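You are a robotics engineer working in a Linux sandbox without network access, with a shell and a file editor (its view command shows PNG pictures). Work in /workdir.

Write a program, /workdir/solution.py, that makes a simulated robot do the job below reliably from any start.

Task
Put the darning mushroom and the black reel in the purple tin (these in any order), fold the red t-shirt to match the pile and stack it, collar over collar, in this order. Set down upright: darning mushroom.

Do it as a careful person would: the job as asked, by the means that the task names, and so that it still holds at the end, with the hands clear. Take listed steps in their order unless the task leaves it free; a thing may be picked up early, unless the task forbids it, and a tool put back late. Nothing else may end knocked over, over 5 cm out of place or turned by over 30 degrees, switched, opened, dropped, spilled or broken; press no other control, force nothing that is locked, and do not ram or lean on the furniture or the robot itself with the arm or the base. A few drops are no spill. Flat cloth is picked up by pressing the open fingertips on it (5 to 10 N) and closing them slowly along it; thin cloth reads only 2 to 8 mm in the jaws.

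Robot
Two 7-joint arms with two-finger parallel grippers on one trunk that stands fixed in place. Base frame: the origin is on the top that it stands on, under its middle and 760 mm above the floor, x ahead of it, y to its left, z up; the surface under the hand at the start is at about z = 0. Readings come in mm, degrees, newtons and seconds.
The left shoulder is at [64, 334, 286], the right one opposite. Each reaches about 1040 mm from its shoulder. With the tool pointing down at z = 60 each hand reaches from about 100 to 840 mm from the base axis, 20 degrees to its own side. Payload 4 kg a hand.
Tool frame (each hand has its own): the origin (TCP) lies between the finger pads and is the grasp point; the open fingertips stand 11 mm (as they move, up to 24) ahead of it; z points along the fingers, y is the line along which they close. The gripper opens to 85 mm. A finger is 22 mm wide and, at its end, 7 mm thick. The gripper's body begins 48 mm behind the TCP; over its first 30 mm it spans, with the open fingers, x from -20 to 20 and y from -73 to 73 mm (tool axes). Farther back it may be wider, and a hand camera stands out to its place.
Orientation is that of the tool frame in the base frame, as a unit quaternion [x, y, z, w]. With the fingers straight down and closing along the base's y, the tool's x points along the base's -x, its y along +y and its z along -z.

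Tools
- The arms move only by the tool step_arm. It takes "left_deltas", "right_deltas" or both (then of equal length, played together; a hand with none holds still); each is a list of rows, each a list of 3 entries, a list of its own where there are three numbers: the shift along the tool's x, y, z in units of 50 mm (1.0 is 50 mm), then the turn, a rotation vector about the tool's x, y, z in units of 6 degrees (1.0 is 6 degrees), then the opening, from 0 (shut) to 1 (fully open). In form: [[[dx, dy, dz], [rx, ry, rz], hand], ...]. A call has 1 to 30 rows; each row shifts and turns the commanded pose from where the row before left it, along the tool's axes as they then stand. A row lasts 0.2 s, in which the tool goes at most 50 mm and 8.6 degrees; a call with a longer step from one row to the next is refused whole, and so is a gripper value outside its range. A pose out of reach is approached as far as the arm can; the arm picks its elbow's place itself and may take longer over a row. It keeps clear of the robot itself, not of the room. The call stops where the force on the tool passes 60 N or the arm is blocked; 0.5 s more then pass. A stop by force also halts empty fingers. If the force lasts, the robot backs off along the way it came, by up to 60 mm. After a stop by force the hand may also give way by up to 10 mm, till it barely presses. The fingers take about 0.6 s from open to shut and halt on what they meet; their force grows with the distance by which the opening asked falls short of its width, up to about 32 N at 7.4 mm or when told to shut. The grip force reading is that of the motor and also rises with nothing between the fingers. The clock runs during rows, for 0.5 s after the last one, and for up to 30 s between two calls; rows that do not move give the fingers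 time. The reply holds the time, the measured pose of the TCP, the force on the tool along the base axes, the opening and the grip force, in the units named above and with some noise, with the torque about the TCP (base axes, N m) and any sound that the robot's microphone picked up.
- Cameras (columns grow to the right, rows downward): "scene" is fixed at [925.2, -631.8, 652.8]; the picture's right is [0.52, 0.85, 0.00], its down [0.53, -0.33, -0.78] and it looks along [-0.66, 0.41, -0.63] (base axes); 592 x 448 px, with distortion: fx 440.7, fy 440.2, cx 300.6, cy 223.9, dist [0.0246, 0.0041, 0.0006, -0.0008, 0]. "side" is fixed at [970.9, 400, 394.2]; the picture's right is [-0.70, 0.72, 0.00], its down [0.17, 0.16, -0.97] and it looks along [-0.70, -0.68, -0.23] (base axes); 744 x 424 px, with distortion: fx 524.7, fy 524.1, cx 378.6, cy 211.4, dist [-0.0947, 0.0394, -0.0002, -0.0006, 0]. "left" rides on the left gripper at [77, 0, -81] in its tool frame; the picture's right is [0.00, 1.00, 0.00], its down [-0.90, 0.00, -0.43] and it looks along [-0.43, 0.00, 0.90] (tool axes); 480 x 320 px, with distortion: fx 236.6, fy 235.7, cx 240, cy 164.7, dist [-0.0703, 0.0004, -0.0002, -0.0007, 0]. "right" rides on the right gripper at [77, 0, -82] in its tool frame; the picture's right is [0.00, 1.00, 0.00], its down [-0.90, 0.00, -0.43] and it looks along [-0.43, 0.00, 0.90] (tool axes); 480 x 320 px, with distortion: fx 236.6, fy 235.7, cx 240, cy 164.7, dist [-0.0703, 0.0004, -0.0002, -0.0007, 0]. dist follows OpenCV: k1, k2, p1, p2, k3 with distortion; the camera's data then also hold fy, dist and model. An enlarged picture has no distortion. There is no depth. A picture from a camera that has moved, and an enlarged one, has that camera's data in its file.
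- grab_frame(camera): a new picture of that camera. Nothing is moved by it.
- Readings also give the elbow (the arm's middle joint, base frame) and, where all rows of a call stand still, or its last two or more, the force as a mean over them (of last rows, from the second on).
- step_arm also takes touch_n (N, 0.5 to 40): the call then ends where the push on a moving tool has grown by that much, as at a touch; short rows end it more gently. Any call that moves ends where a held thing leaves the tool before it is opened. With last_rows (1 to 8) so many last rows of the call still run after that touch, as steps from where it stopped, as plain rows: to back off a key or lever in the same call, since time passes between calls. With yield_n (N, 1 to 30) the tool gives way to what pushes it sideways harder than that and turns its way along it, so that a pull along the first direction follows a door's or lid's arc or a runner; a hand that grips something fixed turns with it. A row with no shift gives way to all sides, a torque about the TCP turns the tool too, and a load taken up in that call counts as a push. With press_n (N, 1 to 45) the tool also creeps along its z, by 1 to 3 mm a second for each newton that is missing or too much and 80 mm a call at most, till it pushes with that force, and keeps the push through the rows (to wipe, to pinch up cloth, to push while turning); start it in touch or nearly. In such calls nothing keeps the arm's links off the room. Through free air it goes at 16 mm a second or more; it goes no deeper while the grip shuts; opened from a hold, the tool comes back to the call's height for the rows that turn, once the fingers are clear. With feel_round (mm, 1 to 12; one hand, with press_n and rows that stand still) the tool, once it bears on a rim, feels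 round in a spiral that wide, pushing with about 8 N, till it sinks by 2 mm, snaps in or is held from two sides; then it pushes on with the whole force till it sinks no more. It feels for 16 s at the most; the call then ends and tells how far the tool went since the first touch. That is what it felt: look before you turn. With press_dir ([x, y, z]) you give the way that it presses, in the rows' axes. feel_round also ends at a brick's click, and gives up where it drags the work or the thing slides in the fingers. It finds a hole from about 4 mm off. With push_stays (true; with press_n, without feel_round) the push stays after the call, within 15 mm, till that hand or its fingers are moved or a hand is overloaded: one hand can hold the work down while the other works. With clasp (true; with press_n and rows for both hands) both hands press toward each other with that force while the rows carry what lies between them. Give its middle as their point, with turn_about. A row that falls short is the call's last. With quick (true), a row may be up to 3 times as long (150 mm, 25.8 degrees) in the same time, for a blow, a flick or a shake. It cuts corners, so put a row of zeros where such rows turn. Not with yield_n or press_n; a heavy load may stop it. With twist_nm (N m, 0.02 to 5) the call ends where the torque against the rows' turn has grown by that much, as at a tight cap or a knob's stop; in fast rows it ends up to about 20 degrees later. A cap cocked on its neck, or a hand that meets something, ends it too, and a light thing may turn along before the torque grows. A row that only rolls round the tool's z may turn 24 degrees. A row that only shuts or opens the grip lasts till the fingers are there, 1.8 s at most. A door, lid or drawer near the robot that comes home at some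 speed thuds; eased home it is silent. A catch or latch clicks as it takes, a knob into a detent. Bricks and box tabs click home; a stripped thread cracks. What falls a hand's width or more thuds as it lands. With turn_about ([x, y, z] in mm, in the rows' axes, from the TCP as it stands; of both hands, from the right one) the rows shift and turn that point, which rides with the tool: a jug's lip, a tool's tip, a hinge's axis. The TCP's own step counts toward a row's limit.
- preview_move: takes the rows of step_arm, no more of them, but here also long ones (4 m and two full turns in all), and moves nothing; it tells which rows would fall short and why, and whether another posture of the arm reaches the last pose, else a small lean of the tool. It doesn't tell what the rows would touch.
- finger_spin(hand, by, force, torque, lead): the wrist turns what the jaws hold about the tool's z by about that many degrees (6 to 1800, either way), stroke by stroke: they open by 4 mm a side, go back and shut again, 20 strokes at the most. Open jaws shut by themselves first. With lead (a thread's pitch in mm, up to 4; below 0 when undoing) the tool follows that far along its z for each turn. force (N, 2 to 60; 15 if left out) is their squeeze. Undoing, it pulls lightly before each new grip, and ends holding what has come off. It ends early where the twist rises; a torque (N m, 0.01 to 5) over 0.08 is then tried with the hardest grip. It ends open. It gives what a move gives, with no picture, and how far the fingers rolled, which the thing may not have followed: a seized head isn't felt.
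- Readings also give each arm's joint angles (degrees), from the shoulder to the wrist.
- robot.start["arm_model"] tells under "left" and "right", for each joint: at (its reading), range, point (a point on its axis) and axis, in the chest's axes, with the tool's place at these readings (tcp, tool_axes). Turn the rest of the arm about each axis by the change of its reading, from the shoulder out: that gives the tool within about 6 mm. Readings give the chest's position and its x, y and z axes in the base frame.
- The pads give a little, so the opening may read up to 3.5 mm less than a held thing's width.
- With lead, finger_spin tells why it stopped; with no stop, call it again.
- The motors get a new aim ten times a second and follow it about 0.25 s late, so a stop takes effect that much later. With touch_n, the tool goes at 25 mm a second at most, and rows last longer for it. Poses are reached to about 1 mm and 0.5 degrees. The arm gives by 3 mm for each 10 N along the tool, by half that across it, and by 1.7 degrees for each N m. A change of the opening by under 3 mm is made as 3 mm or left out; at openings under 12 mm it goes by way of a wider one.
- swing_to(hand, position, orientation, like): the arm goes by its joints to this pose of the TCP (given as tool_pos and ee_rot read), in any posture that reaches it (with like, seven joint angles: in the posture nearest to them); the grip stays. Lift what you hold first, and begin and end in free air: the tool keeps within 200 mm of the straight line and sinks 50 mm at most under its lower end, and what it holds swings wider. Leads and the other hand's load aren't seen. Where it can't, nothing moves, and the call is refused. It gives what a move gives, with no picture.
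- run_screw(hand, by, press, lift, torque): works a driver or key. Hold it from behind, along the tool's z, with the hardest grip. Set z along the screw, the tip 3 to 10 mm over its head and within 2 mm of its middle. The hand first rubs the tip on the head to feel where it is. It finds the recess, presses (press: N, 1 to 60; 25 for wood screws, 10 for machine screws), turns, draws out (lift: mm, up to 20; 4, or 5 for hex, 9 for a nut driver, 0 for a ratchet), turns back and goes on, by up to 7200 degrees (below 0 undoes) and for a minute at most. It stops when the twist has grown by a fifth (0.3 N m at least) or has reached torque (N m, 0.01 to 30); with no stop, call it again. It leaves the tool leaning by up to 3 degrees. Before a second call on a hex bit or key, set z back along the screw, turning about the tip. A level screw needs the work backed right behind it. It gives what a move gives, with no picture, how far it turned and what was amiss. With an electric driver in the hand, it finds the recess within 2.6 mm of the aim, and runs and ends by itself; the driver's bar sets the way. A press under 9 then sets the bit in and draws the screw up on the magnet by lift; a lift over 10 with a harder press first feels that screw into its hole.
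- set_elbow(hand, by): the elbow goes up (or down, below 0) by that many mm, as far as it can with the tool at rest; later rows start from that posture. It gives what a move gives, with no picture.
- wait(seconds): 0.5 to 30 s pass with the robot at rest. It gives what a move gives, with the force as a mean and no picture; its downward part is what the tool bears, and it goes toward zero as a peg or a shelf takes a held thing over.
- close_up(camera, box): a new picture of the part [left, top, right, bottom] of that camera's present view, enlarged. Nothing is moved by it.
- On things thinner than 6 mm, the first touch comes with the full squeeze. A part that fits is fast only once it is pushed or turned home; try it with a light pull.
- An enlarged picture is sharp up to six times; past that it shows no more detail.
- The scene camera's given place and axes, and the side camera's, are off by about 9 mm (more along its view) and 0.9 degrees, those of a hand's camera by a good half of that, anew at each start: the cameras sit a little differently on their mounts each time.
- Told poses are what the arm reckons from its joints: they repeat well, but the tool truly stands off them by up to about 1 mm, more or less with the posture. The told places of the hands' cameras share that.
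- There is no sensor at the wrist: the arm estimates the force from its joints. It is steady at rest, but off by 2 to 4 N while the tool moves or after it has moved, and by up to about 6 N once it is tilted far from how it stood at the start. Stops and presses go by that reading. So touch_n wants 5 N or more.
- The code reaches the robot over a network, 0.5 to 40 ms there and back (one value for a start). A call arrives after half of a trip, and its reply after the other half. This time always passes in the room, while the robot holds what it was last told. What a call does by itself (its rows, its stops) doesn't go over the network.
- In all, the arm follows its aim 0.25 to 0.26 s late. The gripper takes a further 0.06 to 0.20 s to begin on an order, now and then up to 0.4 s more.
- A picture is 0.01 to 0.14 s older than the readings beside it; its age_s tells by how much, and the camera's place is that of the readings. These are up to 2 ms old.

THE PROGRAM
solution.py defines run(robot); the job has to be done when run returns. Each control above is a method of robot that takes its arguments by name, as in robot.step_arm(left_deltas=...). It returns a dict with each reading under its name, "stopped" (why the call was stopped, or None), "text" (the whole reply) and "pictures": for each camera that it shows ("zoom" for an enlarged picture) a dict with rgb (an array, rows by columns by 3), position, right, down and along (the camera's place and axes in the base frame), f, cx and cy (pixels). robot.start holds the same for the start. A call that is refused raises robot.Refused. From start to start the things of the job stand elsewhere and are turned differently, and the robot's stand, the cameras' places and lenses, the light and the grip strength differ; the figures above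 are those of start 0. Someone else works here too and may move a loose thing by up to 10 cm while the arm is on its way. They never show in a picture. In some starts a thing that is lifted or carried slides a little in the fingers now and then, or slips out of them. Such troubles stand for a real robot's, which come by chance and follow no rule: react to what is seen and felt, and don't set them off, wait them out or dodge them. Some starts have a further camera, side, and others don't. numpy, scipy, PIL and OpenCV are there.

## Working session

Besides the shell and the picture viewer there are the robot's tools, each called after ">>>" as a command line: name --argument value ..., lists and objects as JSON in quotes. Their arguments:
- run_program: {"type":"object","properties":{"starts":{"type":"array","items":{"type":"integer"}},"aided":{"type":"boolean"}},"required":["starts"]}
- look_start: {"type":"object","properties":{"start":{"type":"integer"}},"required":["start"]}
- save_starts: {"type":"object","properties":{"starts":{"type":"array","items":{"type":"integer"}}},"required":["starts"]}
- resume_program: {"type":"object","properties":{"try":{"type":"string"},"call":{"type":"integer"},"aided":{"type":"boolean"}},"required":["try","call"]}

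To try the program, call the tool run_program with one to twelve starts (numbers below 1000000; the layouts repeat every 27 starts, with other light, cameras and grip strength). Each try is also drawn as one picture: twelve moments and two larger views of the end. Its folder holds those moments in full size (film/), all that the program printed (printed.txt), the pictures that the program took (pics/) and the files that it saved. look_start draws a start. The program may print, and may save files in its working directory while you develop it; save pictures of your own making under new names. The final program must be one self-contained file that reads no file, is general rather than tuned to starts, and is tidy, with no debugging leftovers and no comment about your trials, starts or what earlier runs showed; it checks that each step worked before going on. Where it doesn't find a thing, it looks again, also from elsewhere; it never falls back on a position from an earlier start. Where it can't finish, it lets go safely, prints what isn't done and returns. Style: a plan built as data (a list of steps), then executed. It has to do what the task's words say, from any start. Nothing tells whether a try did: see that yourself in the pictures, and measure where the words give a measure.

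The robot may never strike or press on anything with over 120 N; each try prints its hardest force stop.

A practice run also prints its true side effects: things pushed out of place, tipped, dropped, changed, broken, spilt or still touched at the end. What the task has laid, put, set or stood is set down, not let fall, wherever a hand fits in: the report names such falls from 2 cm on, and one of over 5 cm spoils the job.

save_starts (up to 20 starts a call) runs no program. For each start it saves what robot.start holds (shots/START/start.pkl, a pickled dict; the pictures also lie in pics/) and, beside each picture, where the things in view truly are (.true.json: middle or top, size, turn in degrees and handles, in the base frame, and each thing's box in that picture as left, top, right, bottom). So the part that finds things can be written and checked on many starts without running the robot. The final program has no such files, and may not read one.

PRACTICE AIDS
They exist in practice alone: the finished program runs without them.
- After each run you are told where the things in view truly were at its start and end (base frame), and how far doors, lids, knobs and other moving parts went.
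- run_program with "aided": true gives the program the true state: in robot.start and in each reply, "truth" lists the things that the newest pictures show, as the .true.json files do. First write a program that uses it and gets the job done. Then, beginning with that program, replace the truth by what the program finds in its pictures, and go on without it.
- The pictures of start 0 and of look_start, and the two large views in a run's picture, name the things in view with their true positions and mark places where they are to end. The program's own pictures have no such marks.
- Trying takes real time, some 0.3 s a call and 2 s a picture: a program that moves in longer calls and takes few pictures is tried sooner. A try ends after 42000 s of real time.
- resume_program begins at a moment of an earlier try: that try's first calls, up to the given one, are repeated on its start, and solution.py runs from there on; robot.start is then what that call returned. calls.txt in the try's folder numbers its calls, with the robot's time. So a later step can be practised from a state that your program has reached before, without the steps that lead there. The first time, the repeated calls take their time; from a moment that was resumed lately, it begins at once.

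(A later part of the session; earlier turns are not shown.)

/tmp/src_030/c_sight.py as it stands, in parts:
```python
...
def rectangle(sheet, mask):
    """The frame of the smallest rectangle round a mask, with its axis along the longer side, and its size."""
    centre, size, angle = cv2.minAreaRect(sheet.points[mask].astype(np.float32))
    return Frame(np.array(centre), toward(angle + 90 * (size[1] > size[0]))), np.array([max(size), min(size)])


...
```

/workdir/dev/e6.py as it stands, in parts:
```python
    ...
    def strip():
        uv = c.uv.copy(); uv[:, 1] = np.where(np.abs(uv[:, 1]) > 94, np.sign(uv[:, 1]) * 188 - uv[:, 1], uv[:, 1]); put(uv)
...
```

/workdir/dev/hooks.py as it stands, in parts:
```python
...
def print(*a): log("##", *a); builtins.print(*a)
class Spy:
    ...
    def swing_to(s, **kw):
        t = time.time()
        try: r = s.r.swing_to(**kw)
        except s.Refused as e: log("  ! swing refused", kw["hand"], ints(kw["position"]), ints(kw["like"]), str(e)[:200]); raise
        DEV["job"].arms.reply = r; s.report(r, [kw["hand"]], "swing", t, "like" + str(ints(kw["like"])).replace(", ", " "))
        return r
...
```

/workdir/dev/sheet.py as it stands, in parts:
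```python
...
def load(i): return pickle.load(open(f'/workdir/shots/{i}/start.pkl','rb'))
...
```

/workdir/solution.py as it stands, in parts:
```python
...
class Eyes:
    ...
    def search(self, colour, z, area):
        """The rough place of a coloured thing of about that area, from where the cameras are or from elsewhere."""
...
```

```bash
cd /workdir; cat runs/032_start5400/pics/325_left.json; cat > /tmp/m32.py <<'E'
import json, numpy as np, cv2
T={5400:('325_left',(439,-8),138,(445,-11),[(440,-102),(385,-29),(473,-26),(409,-9)],(384,-59)),
5402:('376_left',(405,260),91,(400,255),[(317,237),(332,271),(368,236),(390,199)],(316,264)),
5404:('299_left',(424,10),138,(438,26),[(406,-70),(369,-18),(386,27),(490,19)],(379,-37)),
5405:('320_left',(404,284),90,(417,282),[(335,267),(337,300),(389,262),(398,325)],(311,295)),
5406:('270_left',(404,280),91,(419,295),[(389,332),(349,308),(400,292),(453,245)],(327,263)),
5409:('544_left',(436,13),133,(472,3),[(413,-82),(560,-2),(413,64),(473,-15)],(377,-65)),
5411:('550_left',(410,73),93,(403,71),[(311,10),(304,96),(379,34),(411,73)],(312,56)),
5413:('282_left',(442,-2),136,(458,7),[(430,-74),(396,-22),(459,-39),(470,-15)],(387,-67)),
5417:('474_left',(441,-11),136,(454,-3),[(425,-80),(385,-40),(414,2),(472,-46)],(378,-66)),
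5420:('309_left',(450,-16),139,(461,-8),[(439,-108),(403,-41),(453,-36),(466,-21)],(394,-86)),
5422:('343_left',(403,284),91,(412,276),[(324,270),(320,323),(375,332),(373,252)],(310,288)),
5425:('367_left',(441,-11),136,(475,-15),[(430,-51),(466,31),(423,16),(491,-33)],(403,-70))}
tiles=[];raw=[]
for s,(n,c,t,m,cs,neck) in T.items():
    p=f'runs/032_start{s}/pics/{n}'
    im=cv2.imread(p+'.png');j=json.load(open(p+'.json'))
    a=np.radians(t+90);ax=np.array([np.cos(a),np.sin(a)]);sd=np.array([-ax[1],ax[0]])
    S=1.2;N=400
    u,v=np.meshgrid((np.arange(N)-N/2)/S,(np.arange(N)-N/2)/S)
    P=np.dstack([c[0]-v*ax[0]-u*sd[0],c[1]-v*ax[1]-u*sd[1],np.full(u.shape,56.)])
    R=np.array([j['right'],j['down'],j['along']]);Q=(P-np.array(j['position']))@R.T
    K=np.array([[j['f'],0,j['cx']],[0,j.get('fy',j['f']),j['cy']],[0,0,1]])
    px,_=cv2.projectPoints(Q.reshape(-1,1,3),np.zeros(3),np.zeros(3),K,np.array(j.get('dist',[0]*5),float))
    px=px.reshape(N,N,2).astype(np.float32)
    o=cv2.remap(im,px[...,0],px[...,1],cv2.INTER_CUBIC)
    o=np.clip(o.astype(float)*200/np.percentile(o[100:300,120:280,2],90),0,255).astype(np.uint8)
    for e,col in((0,(0,255,0)),(25,(255,255,0))):
        cv2.rectangle(o,(int(N/2-(94.5+e)*S),int(N/2-(114.5+e)*S)),(int(N/2+(94.5+e)*S),int(N/2+(114.5+e)*S)),col,1)
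    f=lambda q:(int(N/2-(np.subtract(q,c)@sd)*S),int(N/2-(np.subtract(q,c)@ax)*S))
    cv2.circle(o,f(neck),3,(255,0,0),-1)
    cv2.putText(o,str(s),(4,16),0,0.55,(255,255,255),2)
    tiles.append(o)
    loc=lambda q:(round(np.subtract(q,c)@ax),round(np.subtract(q,c)@sd))
    print(s,'mid',loc(m),'neck',loc(neck),'corners',[loc(q) for q in cs], 'cam',np.round(j['position']))
cv2.imwrite('view/r32_stack.png',np.vstack([np.hstack(tiles[i:i+4]) for i in (0,4,8)]))
E
python3 /tmp/m32.py
```

```text
{"position": [438.8, -7.3, 423.1], "right": [-0.6599, -0.7513, 0.0025], "down": [-0.7332, 0.6447, 0.2163], "along": [-0.1641, 0.1409, -0.9763], "f": 236.6, "cx": 240.0, "cy": 164.7, "fy": 235.7, "dist": [-0.0703, 0.0004, -0.0002, -0.0007, 0], "model": "radial", "age_s": 0.046}5400 mid (-2, 6) neck (75, -7) corners [(69, 64), (52, -26), (-9, 37), (21, -22)] cam [439.  -7. 423.]
5402 mid (5, 5) neck (89, -6) corners [(88, 21), (73, -12), (37, 23), (16, 61)] cam [413. 259. 423.]
5404 mid (-21, 0) neck (65, -2) corners [(71, 40), (58, -22), (13, -40), (-51, 43)] cam [426.   7. 431.]
5405 mid (-13, 2) neck (93, -11) corners [(69, 17), (67, -16), (15, 22), (6, -41)] cam [406. 284. 422.]
5406 mid (-15, -15) neck (77, 16) corners [(14, -52), (55, -29), (4, -12), (-48, 36)] cam [405. 285. 417.]
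5409 mid (-20, 32) neck (96, 17) corners [(82, 54), (-80, 96), (-18, -53), (-8, 46)] cam [444.  13. 420.]
5411 mid (7, 2) neck (99, 12) corners [(102, 58), (105, -29), (33, 37), (-1, 0)] cam [413.  72. 422.]
5413 mid (-18, 5) neck (85, 6) corners [(60, 41), (46, -19), (15, 38), (-10, 29)] cam [447.  -3. 429.]
5417 mid (-15, 4) neck (83, -7) corners [(61, 36), (60, -20), (9, -28), (4, 47)] cam [449. -11. 427.]
5420 mid (-13, 3) neck (90, 4) corners [(77, 52), (50, -19), (13, 15), (-7, 15)] cam [460. -14. 424.]
5422 mid (-9, 8) neck (93, -6) corners [(79, 13), (82, -40), (27, -48), (31, 31)] cam [411. 285. 424.]
5425 mid (-21, 27) neck (69, 14) corners [(36, 20), (-48, -11), (-7, -32), (-19, 51)] cam [452.  -8. 410.]
```

View /workdir/view/r32_stack.png

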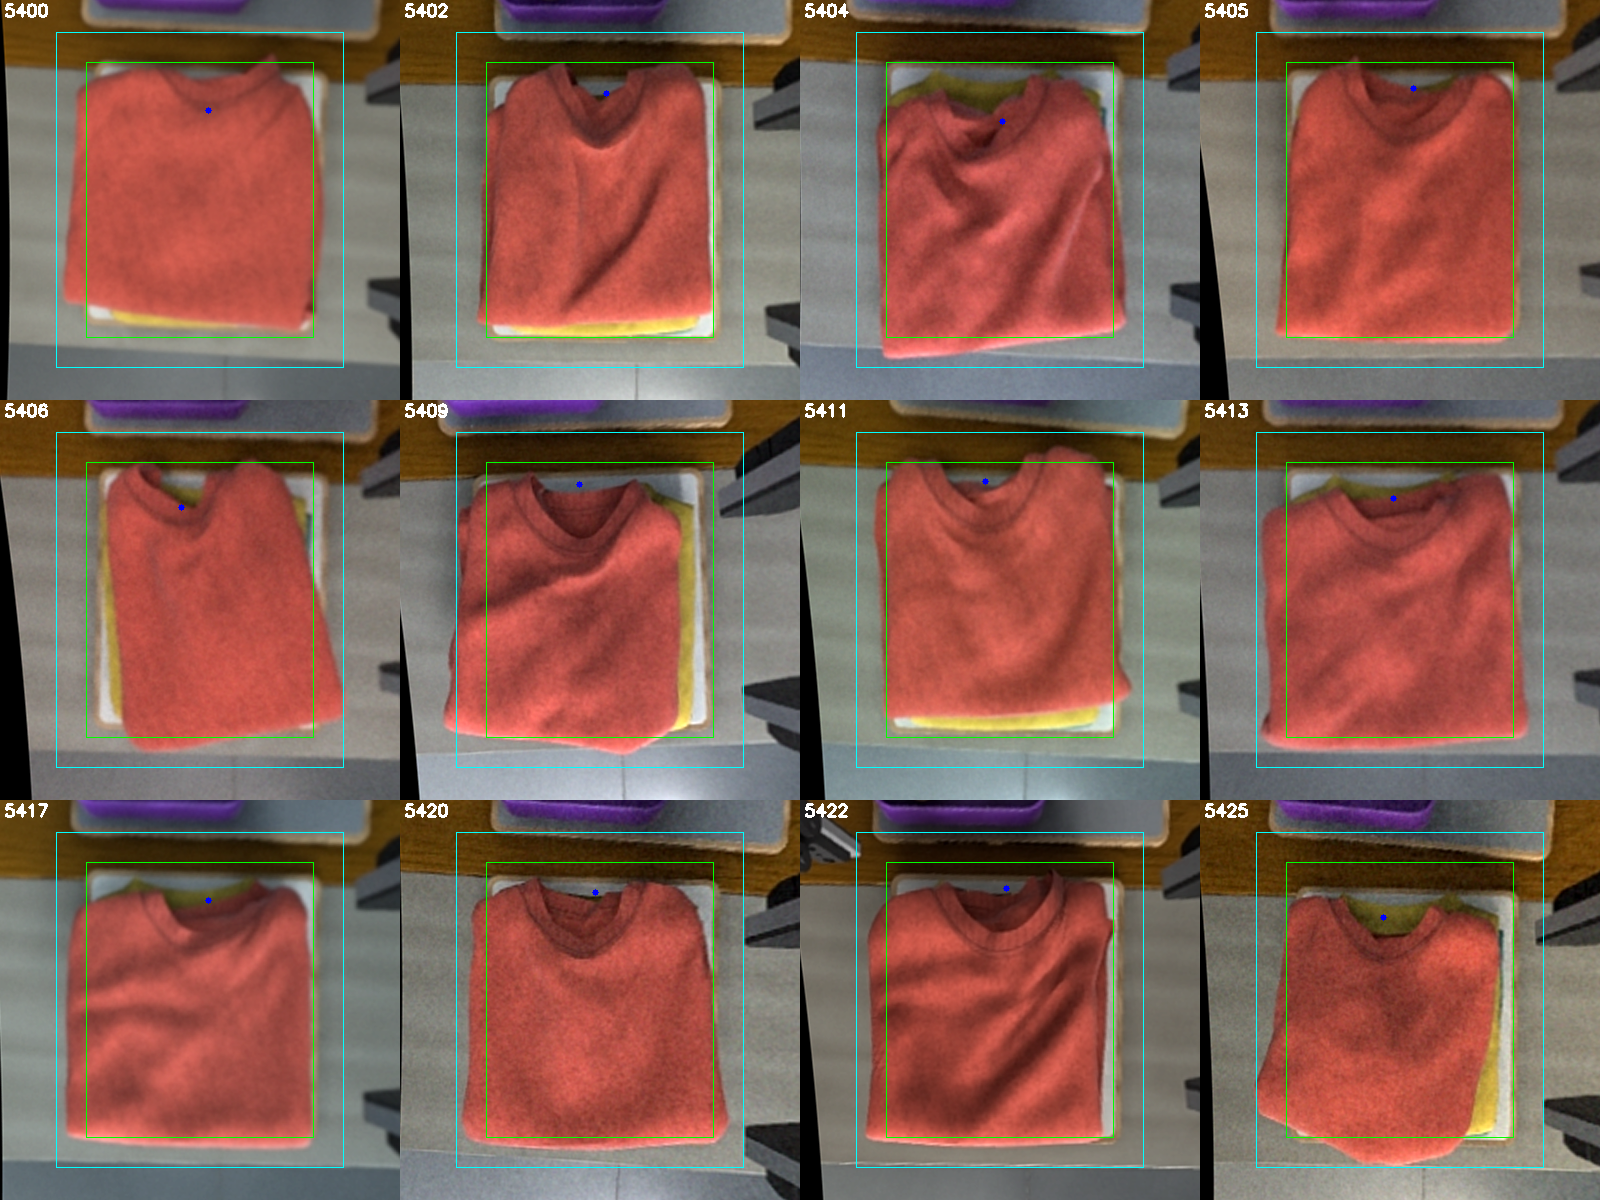

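```bash
cd /workdir; sed -n 100,206p src/i_fold.py; grep -n "def extent" -B2 -A14 src/*.py
```

```text
        along, across = (self.frame.local(cloth.outline) * [1, -side]).T
        others = np.array([np.median(across[(np.abs(along - u) < 50) & (across > 0)]) for u in CREASE_GAUGES])
        return half + np.where(others < half + 35, (half - others).clip(-7, 10), 0)

    def flap_holds(self, cloth, side, creases, allowance):
        """Holds on what lies beyond the side crease: the sleeve and the hem's corner, or else the farthest bulge."""
        along, across = (self.frame.local(cloth.outline) * [1, side]).T
        beyond = across - np.interp(along, CREASE_GAUGES, creases)

        def hold(u):
            edge = across[np.abs(along - u) < 7].max()
            return Hold(self.frame.at(u, side * (edge - INSET + 2)), -side * left_of(self.frame.axis))

        bulges = beyond - 12 * (along > SLEEVE_ROOT)
        if bulges.max() < allowance:
            return []
        corner = (across - along).argmax()
        sleeve = np.where(along > SLEEVE_ROOT, across - 0.2 * np.abs(along - 325), 0).argmax()
        if beyond[corner] > 25 and beyond[sleeve] > 25:
            return [hold(along[sleeve]), hold(along[corner] + 15)]
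        farthest = along[bulges > bulges.max() - 4]
        return [hold(max(np.median(farthest), along[corner] + 15))]

    def flap_move(self, holds, creases):
        """Turns the holds over the crease; a sleeve lands higher, as it comes to lie on more cloth."""
        landings = {}
        for hand, hold in holds.items():
            along, across = self.frame.local(hold.spot)
            crease = np.interp(along, CREASE_GAUGES, creases + FOLD_SLACKS)
            crease -= ONE_HAND_SLACK * (len(holds) == 1 and along < SLEEVE_ROOT)
            place = self.frame.at(along, np.sign(across) * (crease - max(abs(across) - crease, 16)))
            landings[hand] = np.r_[place, 23 if along > SLEEVE_ROOT else 15]
        stroke = STROKE * next(iter(holds.values())).inward
        spots = {hand: hold.spot for hand, hold in holds.items()}
        return Move(holds, folding_course(spots, landings), stroke, steadiness=0.002)

    def check_length(self, cloth):
        (hem, _), (top, _) = cloth.extent(self.frame)
        if abs(hem - 10) > 40 or abs(top - NECK[0] + 5) > 35:
            raise Untidy("the shirt has shifted")

    def fold_side(self, side):
        for allowance in (22, 22, 24, 30, 36):
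            cloth = self.look()
            self.check_length(cloth)
            creases = self.creases(cloth, side)
            holds = self.flap_holds(cloth, side, creases, allowance)
            if not holds:
                return
            both = [self.flap_move(dict(zip(HANDS, order)), creases) for order in itertools.permutations(holds, 2)]
            single = [self.flap_move({hand: holds[0]}, creases) for hand in HANDS]
            if not (self.handle(both, cloth, 2.5 * FEASIBLE) or self.handle(single, cloth, 6 * FEASIBLE)):
                raise Untidy("a side of the shirt lies out of reach")
        raise Untidy("a side of the shirt does not stay folded in")

    def leeway(self):
        """How far an edge or a size may be off; more is put up with once it is too late to start anew."""
        return 24.0 if self.moves_left() > 9 else 40.0

    def folded(self, cloth, length):
        """Sets the frame on the folded shirt's middle line; gives its lower and upper end, if it is square."""
        inner = cloth.sheet.distance(opened(cloth.mask, 10)) < 1
        box = rectangle(cloth.sheet, inner)[0]
        axis = toward(heading(self.frame.axis) + wrap(heading(box.axis) - heading(self.frame.axis), 90))
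        self.frame = Frame(box.origin - axis * self.frame.local(box.origin)[0], axis)
        least, most = cloth.extent(self.frame)
        size = most - least
        if (np.abs(size - [length, self.desk.pile_size[1]]) > self.leeway() * np.array([length / 229, 1])).any():
            raise Untidy("the folded shirt is not of the pile's size")
        if cloth.sheet.area(cloth.mask) < 0.84 * size.prod():
            raise Untidy("the folded shirt is not square")
        return least[0], most[0]

    def shoulder_edges(self, cloth, end):
        """Where the left and the right pinch meet the shoulders, at the frame's upper (1) or lower (-1) end."""
        along, across = (self.frame.local(cloth.points) * [end, 1]).T
        neck = np.percentile(across[along > along.max() - 16], [2, 98]).mean().clip(-9, 9)
        places = neck + SHOULDER_HOLD, neck - SHOULDER_HOLD
        return np.array([(end * along[np.abs(across - place) < 6].max(), place) for place in places])

    def as_held(self, edges, offsets):
        """The edges made as uneven as the two pinches came out, so that the hands carry the shirt without skew."""
        return edges + np.outer((offsets - offsets.mean(0)) @ self.frame.axis, [1, 0])

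    def turn_down(self, cloth):
        """Turns the shoulders down onto the hem, which is looked for again on the way since a pull makes it drift."""
        hem, pull = self.folded(cloth, NECK[0] - 10)[0], self.spreader.placer.ending(self.frame)[1]
        edges, plan = self.shoulder_edges(cloth, 1), partial(halving_move, self.frame, hem=hem, pull=pull)
        end = cloth.outline[self.frame.local(cloth.outline)[:, 0] < hem + 70] + pull * self.frame.axis

        def steer(offsets):
            held = self.as_held(edges, offsets)
            yield plan(held).course, slice(-2)
            drift = self.hands.find_edge(HANDS, end, 8, 10 + pull / 3)
            yield plan(held, drift=0.0 if drift is None else drift).course, slice(-2, None)

        if not self.handle([replace(plan(edges), steer=steer)], cloth, 6 * FEASIBLE):
            raise Untidy("the shoulders lie out of reach")
        self.expected = corners_of(Frame(self.frame.at(hem + pull + 95), self.frame.axis), *self.desk.pile_size)

    def halve(self):
        cloth = self.look(8)
        if np.ptp(cloth.extent(self.frame)[:, 0]) > 0.75 * NECK[0]:
            self.turn_down(cloth)
            cloth = self.look(12)
        self.folded(cloth, self.desk.pile_size[0])

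src/d_shirt.py-128-        return max(errors.mean() / 1.8, np.percentile(errors, 96) / 11.7, self.ridges() / 0.34)
src/d_shirt.py-129-
src/d_shirt.py:130:    def extent(self, frame):
src/d_shirt.py-131-        """The least and the greatest place that the cloth covers along and across a frame."""
src/d_shirt.py-132-        return np.percentile(frame.local(self.outline), [1, 99], axis=0)
src/d_shirt.py-133-
src/d_shirt.py-134-
src/d_shirt.py-135-def neckline(view, nape, z, colour):
src/d_shirt.py-136-    """How clearly a close view shows the seam of a front neckline behind this frame, which points out of the neck."""
src/d_shirt.py-137-    sheet = Sheet(nape.at(-35), 130, 1.0)
src/d_shirt.py-138-    rgb, seen = view.from_above(sheet, z)
src/d_shirt.py-139-    light = cv2.GaussianBlur(np.log(rgb.sum(-1) + 9), (0, 0), 1.1)
src/d_shirt.py-140-    inside = sheet.distance(ndimage.binary_fill_holes(closed(colour(rgb), 3)) & seen) < -22
src/d_shirt.py-141-
src/d_shirt.py-142-    def shifted(image, by):
src/d_shirt.py-143-        return cv2.warpAffine(image, np.c_[np.eye(2), -by[::-1]], image.shape, borderMode=cv2.BORDER_REPLICATE)
src/d_shirt.py-144-
```

```bash
cd /workdir; python3 - <<'E'
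import glob,os,collections,re
g=collections.defaultdict(list)
for d in sorted(glob.glob('runs/*')):
    try:
        a=os.path.getmtime(d+'/solution.py');b=os.path.getmtime(d+'/printed.txt')
        sim=max(int(re.search(r'_(\d+)s',f).group(1)) for f in os.listdir(d+'/film'))
        g[d[5:8]].append((round((b-a)/60),sim))
    except Exception as e: pass
for k,v in g.items(): print(k,len(v),v)
E
```

```text
031 12 [(226, 793), (227, 856), (228, 724), (224, 776), (184, 638), (191, 628), (209, 658), (139, 466), (220, 764), (190, 657), (220, 786), (177, 616)]
032 12 [(145, 528), (149, 654), (135, 527), (134, 575), (109, 463), (214, 1023), (206, 967), (122, 492), (194, 888), (132, 538), (143, 619), (153, 652)]
```

```bash
cd /workdir; head -5 runs/032_start5409/calls.txt; python3 - <<'E'
import glob,os,re,time
for s in (5409,5411):
    d=f'runs/032_start{s}'
    t={}
    for l in open(d+'/calls.txt'):
        m=re.match(r'\s*(\d+)\D.*?(\d+\.\d+)',l)
        if m: t[int(m.group(1))]=l.strip()[:70]
    fs=sorted(glob.glob(d+'/pics/*.json'))
    for f in fs[::6]:
        n=int(os.path.basename(f)[:3])
        print(s,n,time.strftime('%H:%M:%S',time.gmtime(os.path.getmtime(f))),t.get(n))
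E
```

```text
1 1.0 s step_arm
2 1.8 s step_arm
3 1.8 s grab_frame
4 1.8 s grab_frame
5 3.3 s step_arm
5409 0 00:00:00 None
5409 7 00:00:00 7 4.1 s grab_frame
5409 17 00:00:00 17 14.3 s step_arm
5409 40 00:00:00 40 47.8 s grab_frame
5409 59 00:00:00 59 106.9 s swing_to
5409 90 00:00:00 90 186.6 s step_arm
5409 138 00:00:00 138 297.7 s step_arm
5409 171 00:00:00 171 375.6 s step_arm
5409 202 00:00:00 202 423.9 s step_arm
5409 243 00:00:00 243 500.9 s step_arm
5409 279 00:00:00 279 562.4 s grab_frame
5409 304 00:00:00 304 618.4 s swing_to
5409 346 00:00:00 346 707.1 s step_arm
5409 372 00:00:00 372 771.9 s close_up
5409 414 00:00:00 414 856.1 s swing_to
5409 441 00:00:00 441 914.4 s swing_to
5409 478 00:00:00 478 969.9 s step_arm
5409 498 00:00:00 498 1019.1 s swing_to
5409 518 00:00:00 None
5409 551 00:00:00 None
5411 0 00:00:00 None
5411 7 00:00:00 7 4.0 s grab_frame
5411 17 00:00:00 17 16.7 s step_arm
5411 41 00:00:00 41 51.2 s step_arm
5411 65 00:00:00 65 110.0 s grab_frame
5411 81 00:00:00 81 149.0 s swing_to
5411 124 00:00:00 124 228.0 s swing_to
5411 159 00:00:00 159 301.1 s swing_to
5411 190 00:00:00 190 352.9 s step_arm
5411 231 00:00:00 231 431.7 s step_arm
5411 258 00:00:00 258 495.5 s preview_move
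5411 295 00:00:00 295 578.0 s step_arm
5411 340 00:00:00 340 663.4 s swing_to
5411 367 00:00:00 367 708.7 s grab_frame
5411 412 00:00:00 412 794.2 s step_arm
5411 439 00:00:00 439 845.9 s grab_frame
5411 467 00:00:00 467 894.4 s grab_frame
5411 501 00:00:00 501 961.0 s swing_to
5411 525 00:00:00 None
5411 552 00:00:00 None
```

```bash
cd /workdir; for s in 5400 5402 5404 5405 5406 5409 5411 5413 5417 5420 5422 5425; do d=runs/032_start$s; echo $s: $(ls $d/pics | grep png | tail -22 | head -16| sed 's/.png//' | tr '\n' ' '); done; tail -75 runs/032_start5425/calls.txt | tr '\n' ';'; cat src/g_*.py
```

```text
5400: 246_right 248_right 254_left 255_right 261_left 262_right 270_right 273_left 274_zoom 276_right 281_left 282_right 298_left 303_left 304_right 325_left
5402: 302_right 316_right 318_right 324_left 325_right 333_left 334_right 342_left 344_left 346_left 347_zoom 350_right 353_left 359_left 360_right 376_left
5404: 235_right 237_right 239_right 245_right 251_left 258_left 259_right 266_right 268_right 272_left 273_zoom 275_right 277_right 282_left 283_right 299_left
5405: 244_left 245_right 258_right 260_right 264_left 269_left 270_right 277_left 278_right 285_left 287_left 288_zoom 292_right 297_left 298_right 320_left
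5406: 197_right 211_right 214_right 218_left 224_left 225_right 231_left 232_right 240_right 243_left 244_zoom 246_right 248_right 254_left 255_right 270_left
5409: 466_right 478_right 481_left 484_right 489_left 490_right 497_left 498_right 505_right 508_left 510_left 511_zoom 513_right 518_left 519_right 544_left
5411: 474_right 485_right 489_right 499_left 501_left 506_left 507_right 514_left 515_right 522_right 525_left 526_zoom 528_right 533_left 534_right 550_left
5413: 212_right 215_left 219_right 230_right 232_right 238_left 239_right 245_left 246_right 254_right 257_left 258_zoom 260_right 265_left 266_right 282_left
5417: 415_left 418_right 421_left 427_left 428_right 434_left 435_right 442_right 444_right 447_left 448_zoom 450_right 453_right 458_left 459_right 474_left
5420: 247_right 250_right 256_left 257_right 269_left 270_right 277_right 279_right 282_left 283_zoom 286_right 288_right 293_left 294_right 309_left 312_right
5422: 266_right 280_right 282_right 288_left 289_right 297_left 298_right 307_right 309_right 312_left 313_zoom 315_right 317_right 323_left 329_right 343_left
5425: 295_right 302_left 303_right 310_right 312_right 316_left 318_left 319_zoom 321_right 323_right 328_left 329_right 344_left 350_left 351_right 367_left
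263 519.7 s step_arm;264 521.0 s step_arm;265 524.3 s step_arm;266 528.2 s step_arm;267 528.2 s grab_frame;268 528.2 s grab_frame;269 530.8 s step_arm;270 534.7 s step_arm;271 535.9 s step_arm;272 539.9 s swing_to;273 541.8 s swing_to;274 542.7 s step_arm;275 542.7 s grab_frame;276 549.1 s swing_to;277 549.1 s grab_frame;278 552.2 s swing_to;279 553.1 s step_arm;280 553.1 s grab_frame;281 557.8 s swing_to;282 557.9 s grab_frame;283 558.0 s close_up;284 560.8 s swing_to;285 560.8 s grab_frame;286 568.0 s swing_to;287 568.1 s grab_frame;288 570.8 s swing_to;289 576.0 s swing_to;290 577.1 s step_arm;291 577.2 s preview_move;292 577.2 s grab_frame;293 577.3 s grab_frame;294 578.2 s step_arm;295 580.5 s step_arm;296 581.4 s step_arm;297 582.8 s step_arm;298 584.1 s step_arm;299 587.8 s step_arm;300 590.1 s step_arm;301 593.7 s step_arm;302 595.0 s step_arm;303 598.6 s step_arm;304 603.1 s step_arm;305 606.8 s swing_to;306 609.7 s swing_to;307 609.7 s grab_frame;308 612.2 s swing_to;309 615.5 s swing_to;310 616.6 s step_arm;311 616.6 s preview_move;312 616.6 s grab_frame;313 616.7 s grab_frame;314 617.6 s step_arm;315 620.0 s step_arm;316 620.9 s step_arm;317 622.2 s step_arm;318 623.5 s step_arm;319 627.8 s step_arm;320 630.3 s step_arm;321 632.3 s step_arm;322 634.3 s step_arm;323 636.7 s step_arm;324 640.2 s step_arm;325 641.0 s step_arm;326 642.8 s swing_to;327 646.0 s swing_to;328 646.0 s grab_frame;329 647.7 s swing_to;330 649.5 s swing_to;331 649.5 s grab_frame;332 649.8 s close_up;333 650.1 s close_up;334 651.2 s swing_to;335 651.3 s grab_frame;336 651.7 s close_up;337 651.8 s close_up;# ---------------------------------------------------------------- handling cloth

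INSET, THIN, PINCH_HOVER, IN_TURN, MOST_PITCH = 24.0, 2.0, 70.0, 2.5, 15.0

# A pressed fingertip lower than the first figure has nothing under it; one above the second stands on a thing.
BARE_GROUND = (-1.5, 3.3)
LEANS = np.arange(-54.0, 55, 6)


def heel(lean):
    """How far the middle of a leaning fingertip lies beside its lower corner."""
    return 10 * np.cos(np.radians(lean)) * np.clip(lean / 11, -1, 1)


def rise(lean):
    """How far the middle of a leaning fingertip lies above its lower corner."""
    return 10 * np.abs(np.sin(np.radians(lean)))


@dataclass
class Hold:
    """A pinch at an edge: the inner finger comes down on the spot and the outer one sweeps the edge up to it."""
    spot: np.ndarray
    inward: np.ndarray
    ground: float = 0.0
    thickness: float = THIN
    leeway: float = 35.0
    inset: float = INSET
    least_gap: float = HELD_GAP

    @property
    def gap(self):
        return self.inset + 16

    def variants(self):
        """The hold itself and turned about its spot, each with a cost."""
        return [(2.0 * abs(way), replace(self, inward=toward(heading(self.inward) + way * self.leeway)))
                for way in (0, 1, -1)]

    def aim(self, yaw):
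        side = left_of(self.inward)
        tilts = LEANS[:, None] * side + np.degrees(np.arcsin(self.thickness / self.gap)) * self.inward
        height = (self.ground - 0.5 + self.thickness / 2 + rise(LEANS)
                  - (FINGERTIP - finger_length(self.gap)) * np.cos(np.radians(LEANS)))
        place = self.spot - self.gap / 2 * self.inward + heel(LEANS)[:, None] * side
        return Aim(np.c_[place, height], yaw, self.gap, tilts=tilts)

    def heights(self, pose):
        """How high the inner and the outer fingertip stand."""
        axes, half = axes_of(pose), max(pose[GAP], self.thickness) / 2
        way = np.sign(axes[:2, 1] @ self.inward)
        corners = np.array([[(x, side * (half + y), finger_length(2 * half)) for x in (-11, 11) for y in (0, 7)]
                            for side in (way, -way)])
        return tcp_of(pose)[2] + (corners @ axes[2]).min(1)

    def seated(self, pose, heights):
        """The pose pitched and raised so that its fingertips stand at these heights, the inner one at any rate."""
        pose = pose.copy()
        for _ in range(4):
            pitch, misses = pose[TILT] @ self.inward, heights - self.heights(pose)
            wanted = pitch + np.degrees((misses[0] - misses[1]) / (max(pose[GAP], self.thickness) + 7))
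            pose[TILT] += (np.clip(wanted, 0, MOST_PITCH) - pitch) * self.inward
        return moved(pose, up=heights[0] - self.heights(pose)[0])

    def closing(self, pose, share):
        """The pose part way through shutting on the inner finger, with both fingertips kept down."""
        return self.seated(moved(pose, share * (self.gap / 2 - 2) * self.inward, gap=(1 - share) * self.gap),
                           self.heights(pose))


def landing_aim(point, yaw):
    """An aim for letting go, with no finger lower than the point and little lean along the closing line."""
    ahead, sideways = (grid.ravel()[:, None] for grid in np.meshgrid(LEANS, np.arange(-24.0, 25, 8)))
    return Aim(point + (rise(ahead) + 1.5 * rise(sideways)) * [0, 0, 1], yaw,
               tilts=ahead * toward(yaw) + sideways * toward(yaw + 90), extra=(sideways[:, 0] / 12) ** 2)


@dataclass
class Move:
    """Pinch, carry along a course of ({hand: point}, turn), and let go with a stroke that lays the edge flat.

    A hand that changes its lean twists the cloth in it; `steadiness` is the weight given to avoiding that.
    `steer` is told how far from their holds the hands have pinched, and yields courses with the stages to run.
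    The jaws let go with `opening`, which has to be wide for thick cloth lest they drag it along.
    """
    holds: dict
    course: list
    stroke: np.ndarray
    outcome: np.ndarray = None
    span: float = 0.0
    cost: float = 0.0
    relay: object = None
    steadiness: float = 0.0
    steer: object = None
    opening: float = 30.0
    yaws: dict = None
    pinches: list = None
    path: list = None

    def key(self):
        return id(self.course), self.steadiness, tuple(self.yaws.values())

    def relaxed(self, price=0.0):
        """The move with less weight on steady hands."""
        return replace(self, steadiness=self.steadiness / 4, cost=self.cost + price)


def laying_profile(depth, run_up):
    """Places along and above the ground through which cloth of that depth is lowered so that it trails."""
    return ((depth + 75 + run_up, depth + 36), (depth - 25 + 0.9 * run_up, depth - 20),
            (0.6 * depth + 0.2 * run_up, 0.6 * depth), (50, 48), (0, 10))


def laying_course(holds, span, frame, side, depth, run_up, level=0.0):
    """Lifts the cloth till it hangs, and lowers it while moving, so that it trails along the frame's axis."""
    spots, profile = {hand: hold.spot for hand, hold in holds.items()}, laying_profile(depth, run_up)
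    across = {hand: side * span / 2 * (1 if hand == "left" else -1) for hand in holds}
    if len(holds) == 2:
        turn = wrap(heading(side * left_of(frame.axis)) - heading(spots["left"] - spots["right"]))
    else:
        turn = wrap(heading(frame.axis) - heading(*(hold.inward for hold in holds.values())))
    course = [({hand: np.r_[frame.at(along, across[hand]), level + height] for hand in holds}, turn)
              for along, height in profile]
    middle, top = np.mean(list(spots.values()), 0), frame.at(profile[0][0])
    lift = Frame(middle + 0.3 * (top - middle), toward(heading(side * left_of(frame.axis)) - 0.7 * turn))
    height = depth + level + 30 if level else 0.85 * depth
    return [({hand: np.r_[lift.at(side * across[hand]), height] for hand in holds}, 0.3 * turn)] + course


def folding_course(spots, landings):
    """Arcs over which the held edges turn over from these spots to their landing points."""
    course = []
    for angle in np.radians([35, 70, 110, 145, 180]):
        share, points = (1 - np.cos(angle)) / 2, {}
        for hand, spot in spots.items():
            start = np.r_[spot, 4]
            way = landings[hand] - start
            points[hand] = start + share * way + [0, 0, (6 + 0.35 * norm(way)) * np.sin(angle)]
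        course.append((points, 0.0))
    return course


def hovering(hands, poses, up=PINCH_HOVER):
    """The poses with these hands raised."""
    return {hand: moved(pose, up=up * (hand in hands)) for hand, pose in poses.items()}


class ClothHands:
    """Plans and makes moves with cloth in one hand or both."""

    def __init__(self, eyes, desk):
        self.eyes, self.arms, self.planner, self.desk = eyes, eyes.arms, eyes.planner, desk
        self.thicknesses, self.missed, self.pinched, self.moves_made = [], [], {}, 0

    def grips(self, hand, hold):
        """The best few ways for a hand to take this hold, with its camera on either side.

        Each is its whole cost, the part of it that is not due to the arm's posture, the hold and the yaw.
        """
        grips, bearing = [], self.planner.bearing(hand, hold.spot)
        for side in (90, -90):
            options = []
            for cost, variant in hold.variants():
                yaw = bearing + wrap(heading(variant.inward) + side - bearing)
                cost += self.desk.hazard(hold.spot - (hold.gap + 4) * variant.inward, hold.ground)
                options.append((cost + self.planner.fit({hand: variant.aim(yaw)})[1], cost, variant, yaw))
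            grips += sorted(options, key=lambda option: option[0])[:2]
        grips.sort(key=lambda grip: grip[0])
        return [grip for grip in grips if grip[0] < grips[0][0] + 4 * FEASIBLE]

    def stage(self, move, points, turn, last):
        """Poses for one stage of a course, with the hands turned as far as they can, and the cost."""
        aims, extra = {}, 0.0
        pinches = {hand: poses[hand] for hands, poses in move.pinches for hand in hands}
        for hand, point in points.items():
            bearing, wanted = self.planner.bearing(hand, point), move.yaws[hand] + turn
            yaw = np.clip(wanted, bearing - 130, bearing + 130)
            extra += (yaw - wanted) ** 2 * ((len(points) - 0.97) / 625 + move.steadiness)
            extra += self.desk.hazard(point[:2] + np.outer((0, last), move.stroke), point[2]).max()
            lean = 0.0 if move.span else lean_of(pinches[hand])
            point = point + np.r_[heel(lean) * toward(yaw), 0 if last else rise(lean)]
            aim = Aim(point, yaw)
            if last:
                before, after = (landing_aim(point + share * np.r_[move.stroke, 0], yaw) for share in (0, 1))
                costs = [self.planner.options(hand, landing)[1] for landing in (before, after)]
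                aim = replace(before, extra=before.extra + (costs[1] - costs[0]).clip(0))
            aims[hand] = aim.steadied(pinches[hand], move.steadiness)
        poses, cost = self.planner.fit(aims)
        return poses, cost + extra

    def trace(self, move, bound=np.inf):
        """Poses along a move's course and their worst cost; gives up once that passes the bound."""
        path, worst = [], 0.0
        for points, turn in reversed(move.course):
            if worst < bound:
                poses, cost = self.stage(move, points, turn, not path)
                path, worst = [poses] + path, max(worst, cost)
        return path, worst

    def pinch_aim(self, move, hand):
        """The aim for a hold, which favours the leans that the hand can still have where it lets go."""
        aim, (points, turn) = move.holds[hand].aim(move.yaws[hand]), move.course[-1]
        landing = landing_aim(points[hand], move.yaws[hand] + turn)
        changes = aim.leans()[:, None] - landing.leans()
        costs = (self.planner.options(hand, landing)[1] + move.steadiness * changes ** 2).min(1)
        return replace(aim, extra=costs - costs.min())

    def pinches(self, move):
        """The cost and the list of (hands, poses) for taking the holds at once or, where it is tight, in turn."""
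        holds, aims = move.holds, {hand: self.pinch_aim(move, hand) for hand in move.holds}
        poses, cost = self.planner.fit(aims)
        options = [(cost, [(list(holds), poses)])]
        for one, two in itertools.permutations(holds, 2) if cost > IN_TURN + 1 else ():
            waiting = Aim(np.r_[holds[two].spot, holds[two].ground + PINCH_HOVER + 20], move.yaws[two], holds[two].gap)
            first, first_cost = self.planner.fit({one: aims[one], two: waiting})
            place = first[one][:2] + holds[one].gap / 2 * holds[one].inward
            holding = Aim(np.r_[place, holds[one].ground + 26], move.yaws[one])
            second, cost = self.planner.fit({two: aims[two], one: holding.steadied(first[one], move.steadiness / 4)})
            options.append((IN_TURN + first_cost + cost, [([one], first), ([two], second)]))
        return min(options, key=lambda option: option[0])

    def plan(self, move, bound, barred):
        """The move with the cheapest hand poses filled in, or None if it costs more than the bound."""
        best = None
        base = move.cost + 8 * sum(norm(hold.spot - spot) < 30 for hold in move.holds.values() for spot in self.missed)
        for grips in itertools.product(*(self.grips(hand, hold) for hand, hold in move.holds.items())):
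            alone, turning, holds, yaws = (dict(zip(move.holds, values)) for values in zip(*grips))
            option = replace(move, holds=holds, yaws=yaws)
            if base + sum(alone.values()) < bound and option.key() not in barred:
                cost, option.pinches = self.pinches(option)
                cost += base + sum(turning.values())
                option.path, worst = self.trace(option, bound - cost)
                if cost + worst < bound:
                    bound = option.cost = cost + worst
                    best = option
        return best

    def choose(self, moves, limit=3 * FEASIBLE, barred=()):
        """The cheapest of these moves, or None if all of them cost more than the limit."""
        best = None
        for move in sorted(moves, key=lambda move: move.cost):
            bound = best.cost if best else limit
            if move.cost < bound:
                best = self.plan(move, bound, barred) or best
        return best

    def get_ready(self, move):
        """Brings the hands over the holds; tells whether the arms can make the whole move from there."""
        way = [poses for hands, pinch in move.pinches for poses in (hovering(hands, pinch), pinch)] + move.path
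        try:
            self.arms.travel(way[0], way[1:])
        except Shortfall:
            return False
        return self.arms.can_follow(way[1:2] + self.planner.ease({**self.arms.pose, **way[1]}, way[2:]))

    def make(self, moves, cloth, limit):
        """Makes the cheapest of these moves that the arms can follow, and gives it; None if there is none."""
        moves, barred = list(moves), []
        moves += [move.relaxed(FEASIBLE) for move in moves if move.steadiness]
        while len(barred) < 6:
            move = self.choose(moves, limit, barred)
            if move is None:
                break
            if self.get_ready(move):
                self.perform(move, cloth)
                return move
            barred.append(move.key())
        return None

    def find_edge(self, hands, edge, z, reach):
        """How far an edge lies from these points, by a close look from the hands; None if it is not within reach."""
        sheet = Sheet(edge.mean(0), np.ptp(edge, axis=0).max() / 2 + reach + 40, 1.0)
        pictures = [self.eyes.view(hand).from_above(sheet, z) for hand in hands]
        red = opened(np.all([is_red(rgb) | ~seen for rgb, seen in pictures], 0), 1)
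        unseen = np.all([~seen for _, seen in pictures], 0)
        nearest = ndimage.distance_transform_edt(unseen, return_distances=False, return_indices=True)
        distance = sheet.distance(red[tuple(nearest)])
        shifts = np.array(list(itertools.product(np.arange(-reach, reach + 1), repeat=2)))
        misfit = np.abs(sheet.read(distance, edge + shifts[:, None])).clip(0, 10).mean(1)
        return shifts[(misfit + 1.9 * norm(shifts) / reach).argmin()] if misfit.min() < 8.5 else None

    def correction(self, hand, hold, cloth):
        """How far a hold lies from where it was seen before."""
        distances = norm(cloth.outline - (hold.spot - hold.inset * hold.inward))
        shift = self.find_edge([hand], cloth.outline[distances < max(38, distances.min() + 10)], hold.ground + 6, 24.0)
        if shift is None:
            self.missed.append(hold.spot)
            raise Trouble("the cloth is not where it was seen")
        return shift

    def check_holds(self, hands):
        if not set(hands) <= set(self.arms.holding()):
            raise Trouble("the cloth is not in the fingers")

    def press_on(self, holds, poses, force):
        """Touches down with the inner fingers and then with the outer ones; gives poses in which both press.

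        An outer finger that comes down beside the table or the pile stays high enough to pass over its edge.
        A hand whose outer finger stands on another thing gets no pose, since closing would drag that thing.
        """
        arms, steep, inner, pressed = self.arms, {}, {}, {}
        arms.come_down({hand: hold.seated(poses[hand], np.full(2, hold.ground - 2)) for hand, hold in holds.items()})
        for hand, hold in holds.items():
            inner[hand] = hold.heights(arms.now(hand))[0]
            outer = max(hold.ground, inner[hand] - hold.thickness - 5)
            steep[hand] = hold.seated(poses[hand], np.array([inner[hand] + 3, outer]))
        arms.move(hovering(steep, steep, 2), hovering(steep, steep, -3.5), rows=2)
        for hand, hold in holds.items():
            outer = hold.heights(arms.now(hand))[1]
            outer = hold.ground + 0.5 if outer < hold.ground + BARE_GROUND[0] else outer
            if hold.ground or outer < BARE_GROUND[1]:
                pressed[hand] = hold.seated(poses[hand], np.array([inner[hand], outer]) - GIVE * force)
        return pressed

    def pinch(self, holds, poses, cloth):
        """Presses the open fingertips on the cloth and closes them along it; a hand with too little tries again."""
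        arms = self.arms
        poses = {hand: moved(poses[hand], self.correction(hand, hold, cloth)) for hand, hold in holds.items()}
        arms.move(hovering(poses, poses, 55), hovering(poses, poses, 32))
        for force, enough in ((10, 1.0), (14, 1.0), (18, 0.5)):
            pressed = self.press_on({hand: holds[hand] for hand in poses}, poses, force)
            if pressed:
                shares = np.linspace(0, 1, 1 + int(max(hold.gap for hold in holds.values()) / 5))
                arms.move(*({hand: holds[hand].closing(pose, share) for hand, pose in pressed.items()}
                            for share in shares))
            poses = {hand: moved(pose, (5 if hand in pressed else 15) * holds[hand].inward)
                     for hand, pose in poses.items()
                     if hand not in pressed or arms.gap(hand) < max(HELD_GAP, enough * holds[hand].least_gap)}
            if not poses:
                return
            arms.move({hand: moved(arms.pose[hand], gap=18) if hand in pressed else moved(arms.pose[hand], up=18)
                       for hand in poses})
            arms.move(hovering(poses, poses, 14), rows=2)
        self.missed += [holds[hand].spot for hand in poses]
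        raise Trouble("the cloth does not come into the fingers")

    def stretch(self, span):
        """Raises the two holds and draws them apart to this span, or till the cloth is taut; gives the span."""
        arms = self.arms
        height = max(pose[2] for pose in arms.pose.values()) + 80
        arms.carry([self.planner.fit({hand: Aim(np.r_[pose[:2], height], pose[YAW], liked=pose[TILT])
                                      for hand, pose in arms.pose.items()})[0]])
        line = arms.pose["left"][:2] - arms.pose["right"][:2]
        if span < norm(line) + 6:
            return norm(line)
        widening = unit(line) * (span - norm(line)) / 2
        slack = arms.move(self.planner.fit({
            hand: Aim(pose[:3] + np.r_[widening * way, 0], pose[YAW], liked=pose[TILT])
            for (hand, pose), way in zip(arms.pose.items(), (1, -1))})[0], step=5, touch_n=5)
        self.check_holds(HANDS)
        return norm(arms.pose["left"][:2] - arms.pose["right"][:2]) - (0 if slack else 10)

    def narrowed(self, move, span):
        """The path for a held line of another length, with the change shared as suits the arms best."""
        options = []
        for share in (0.5, 0.0, 1.0):
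            course = []
            for points, turn in move.course:
                change = unit(points["right"] - points["left"]) * (move.span - span)
                course.append(({"left": points["left"] + share * change,
                                "right": points["right"] - (1 - share) * change}, turn))
            path, cost = self.trace(replace(move, course=course))
            options.append((cost + abs(share - 0.5) * abs(move.span - span) / 20, path))
        return min(options, key=lambda option: option[0])[1]

    def perform(self, move, cloth):
        arms, places = self.arms, {}
        for hands, poses in move.pinches:
            if places:
                holding = {hand: np.r_[place, poses[hand][2:]] for hand, place in places.items()}
                arms.carry([hovering(hands, {**poses, **holding})])
            self.pinch({hand: move.holds[hand] for hand in hands}, poses, cloth)
            places.update({hand: arms.pose[hand][:2] for hand in hands})
        self.thicknesses, self.missed = [arms.gap(hand) for hand in move.holds], []
        self.pinched = dict(arms.pose)
        self.moves_made += 1
        if move.steer:
            for course, stages in move.steer(np.array([places[hand] - move.holds[hand].spot for hand in HANDS])):
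                arms.carry(self.trace(replace(move, course=course))[0][stages])
        else:
            arms.carry(self.narrowed(move, self.stretch(move.span)) if move.span else move.path)
        self.check_holds(move.holds)
        self.let_go(move.holds, move.stroke, move.opening)

    def let_go(self, hands, stroke, opening):
        """Opens the jaws, tips the standing edge over with one finger and presses it down."""
        steps = ((0, 0, 0.6), (0, 0, 1), (0, 1, 1), (0.1, 4, 1), (0.4, 6, 1), (0.72, 2, 1), (0.95, -5, 1),
                 (1, -9, 1), (1, -9, 1), (1, 20, 1), (1, 66, 1))
        with suppress(Shortfall):
            self.arms.move(*({hand: moved(self.arms.pose[hand], share * stroke, up, gap * opening) for hand in hands}
                             for share, up, gap in steps))
```

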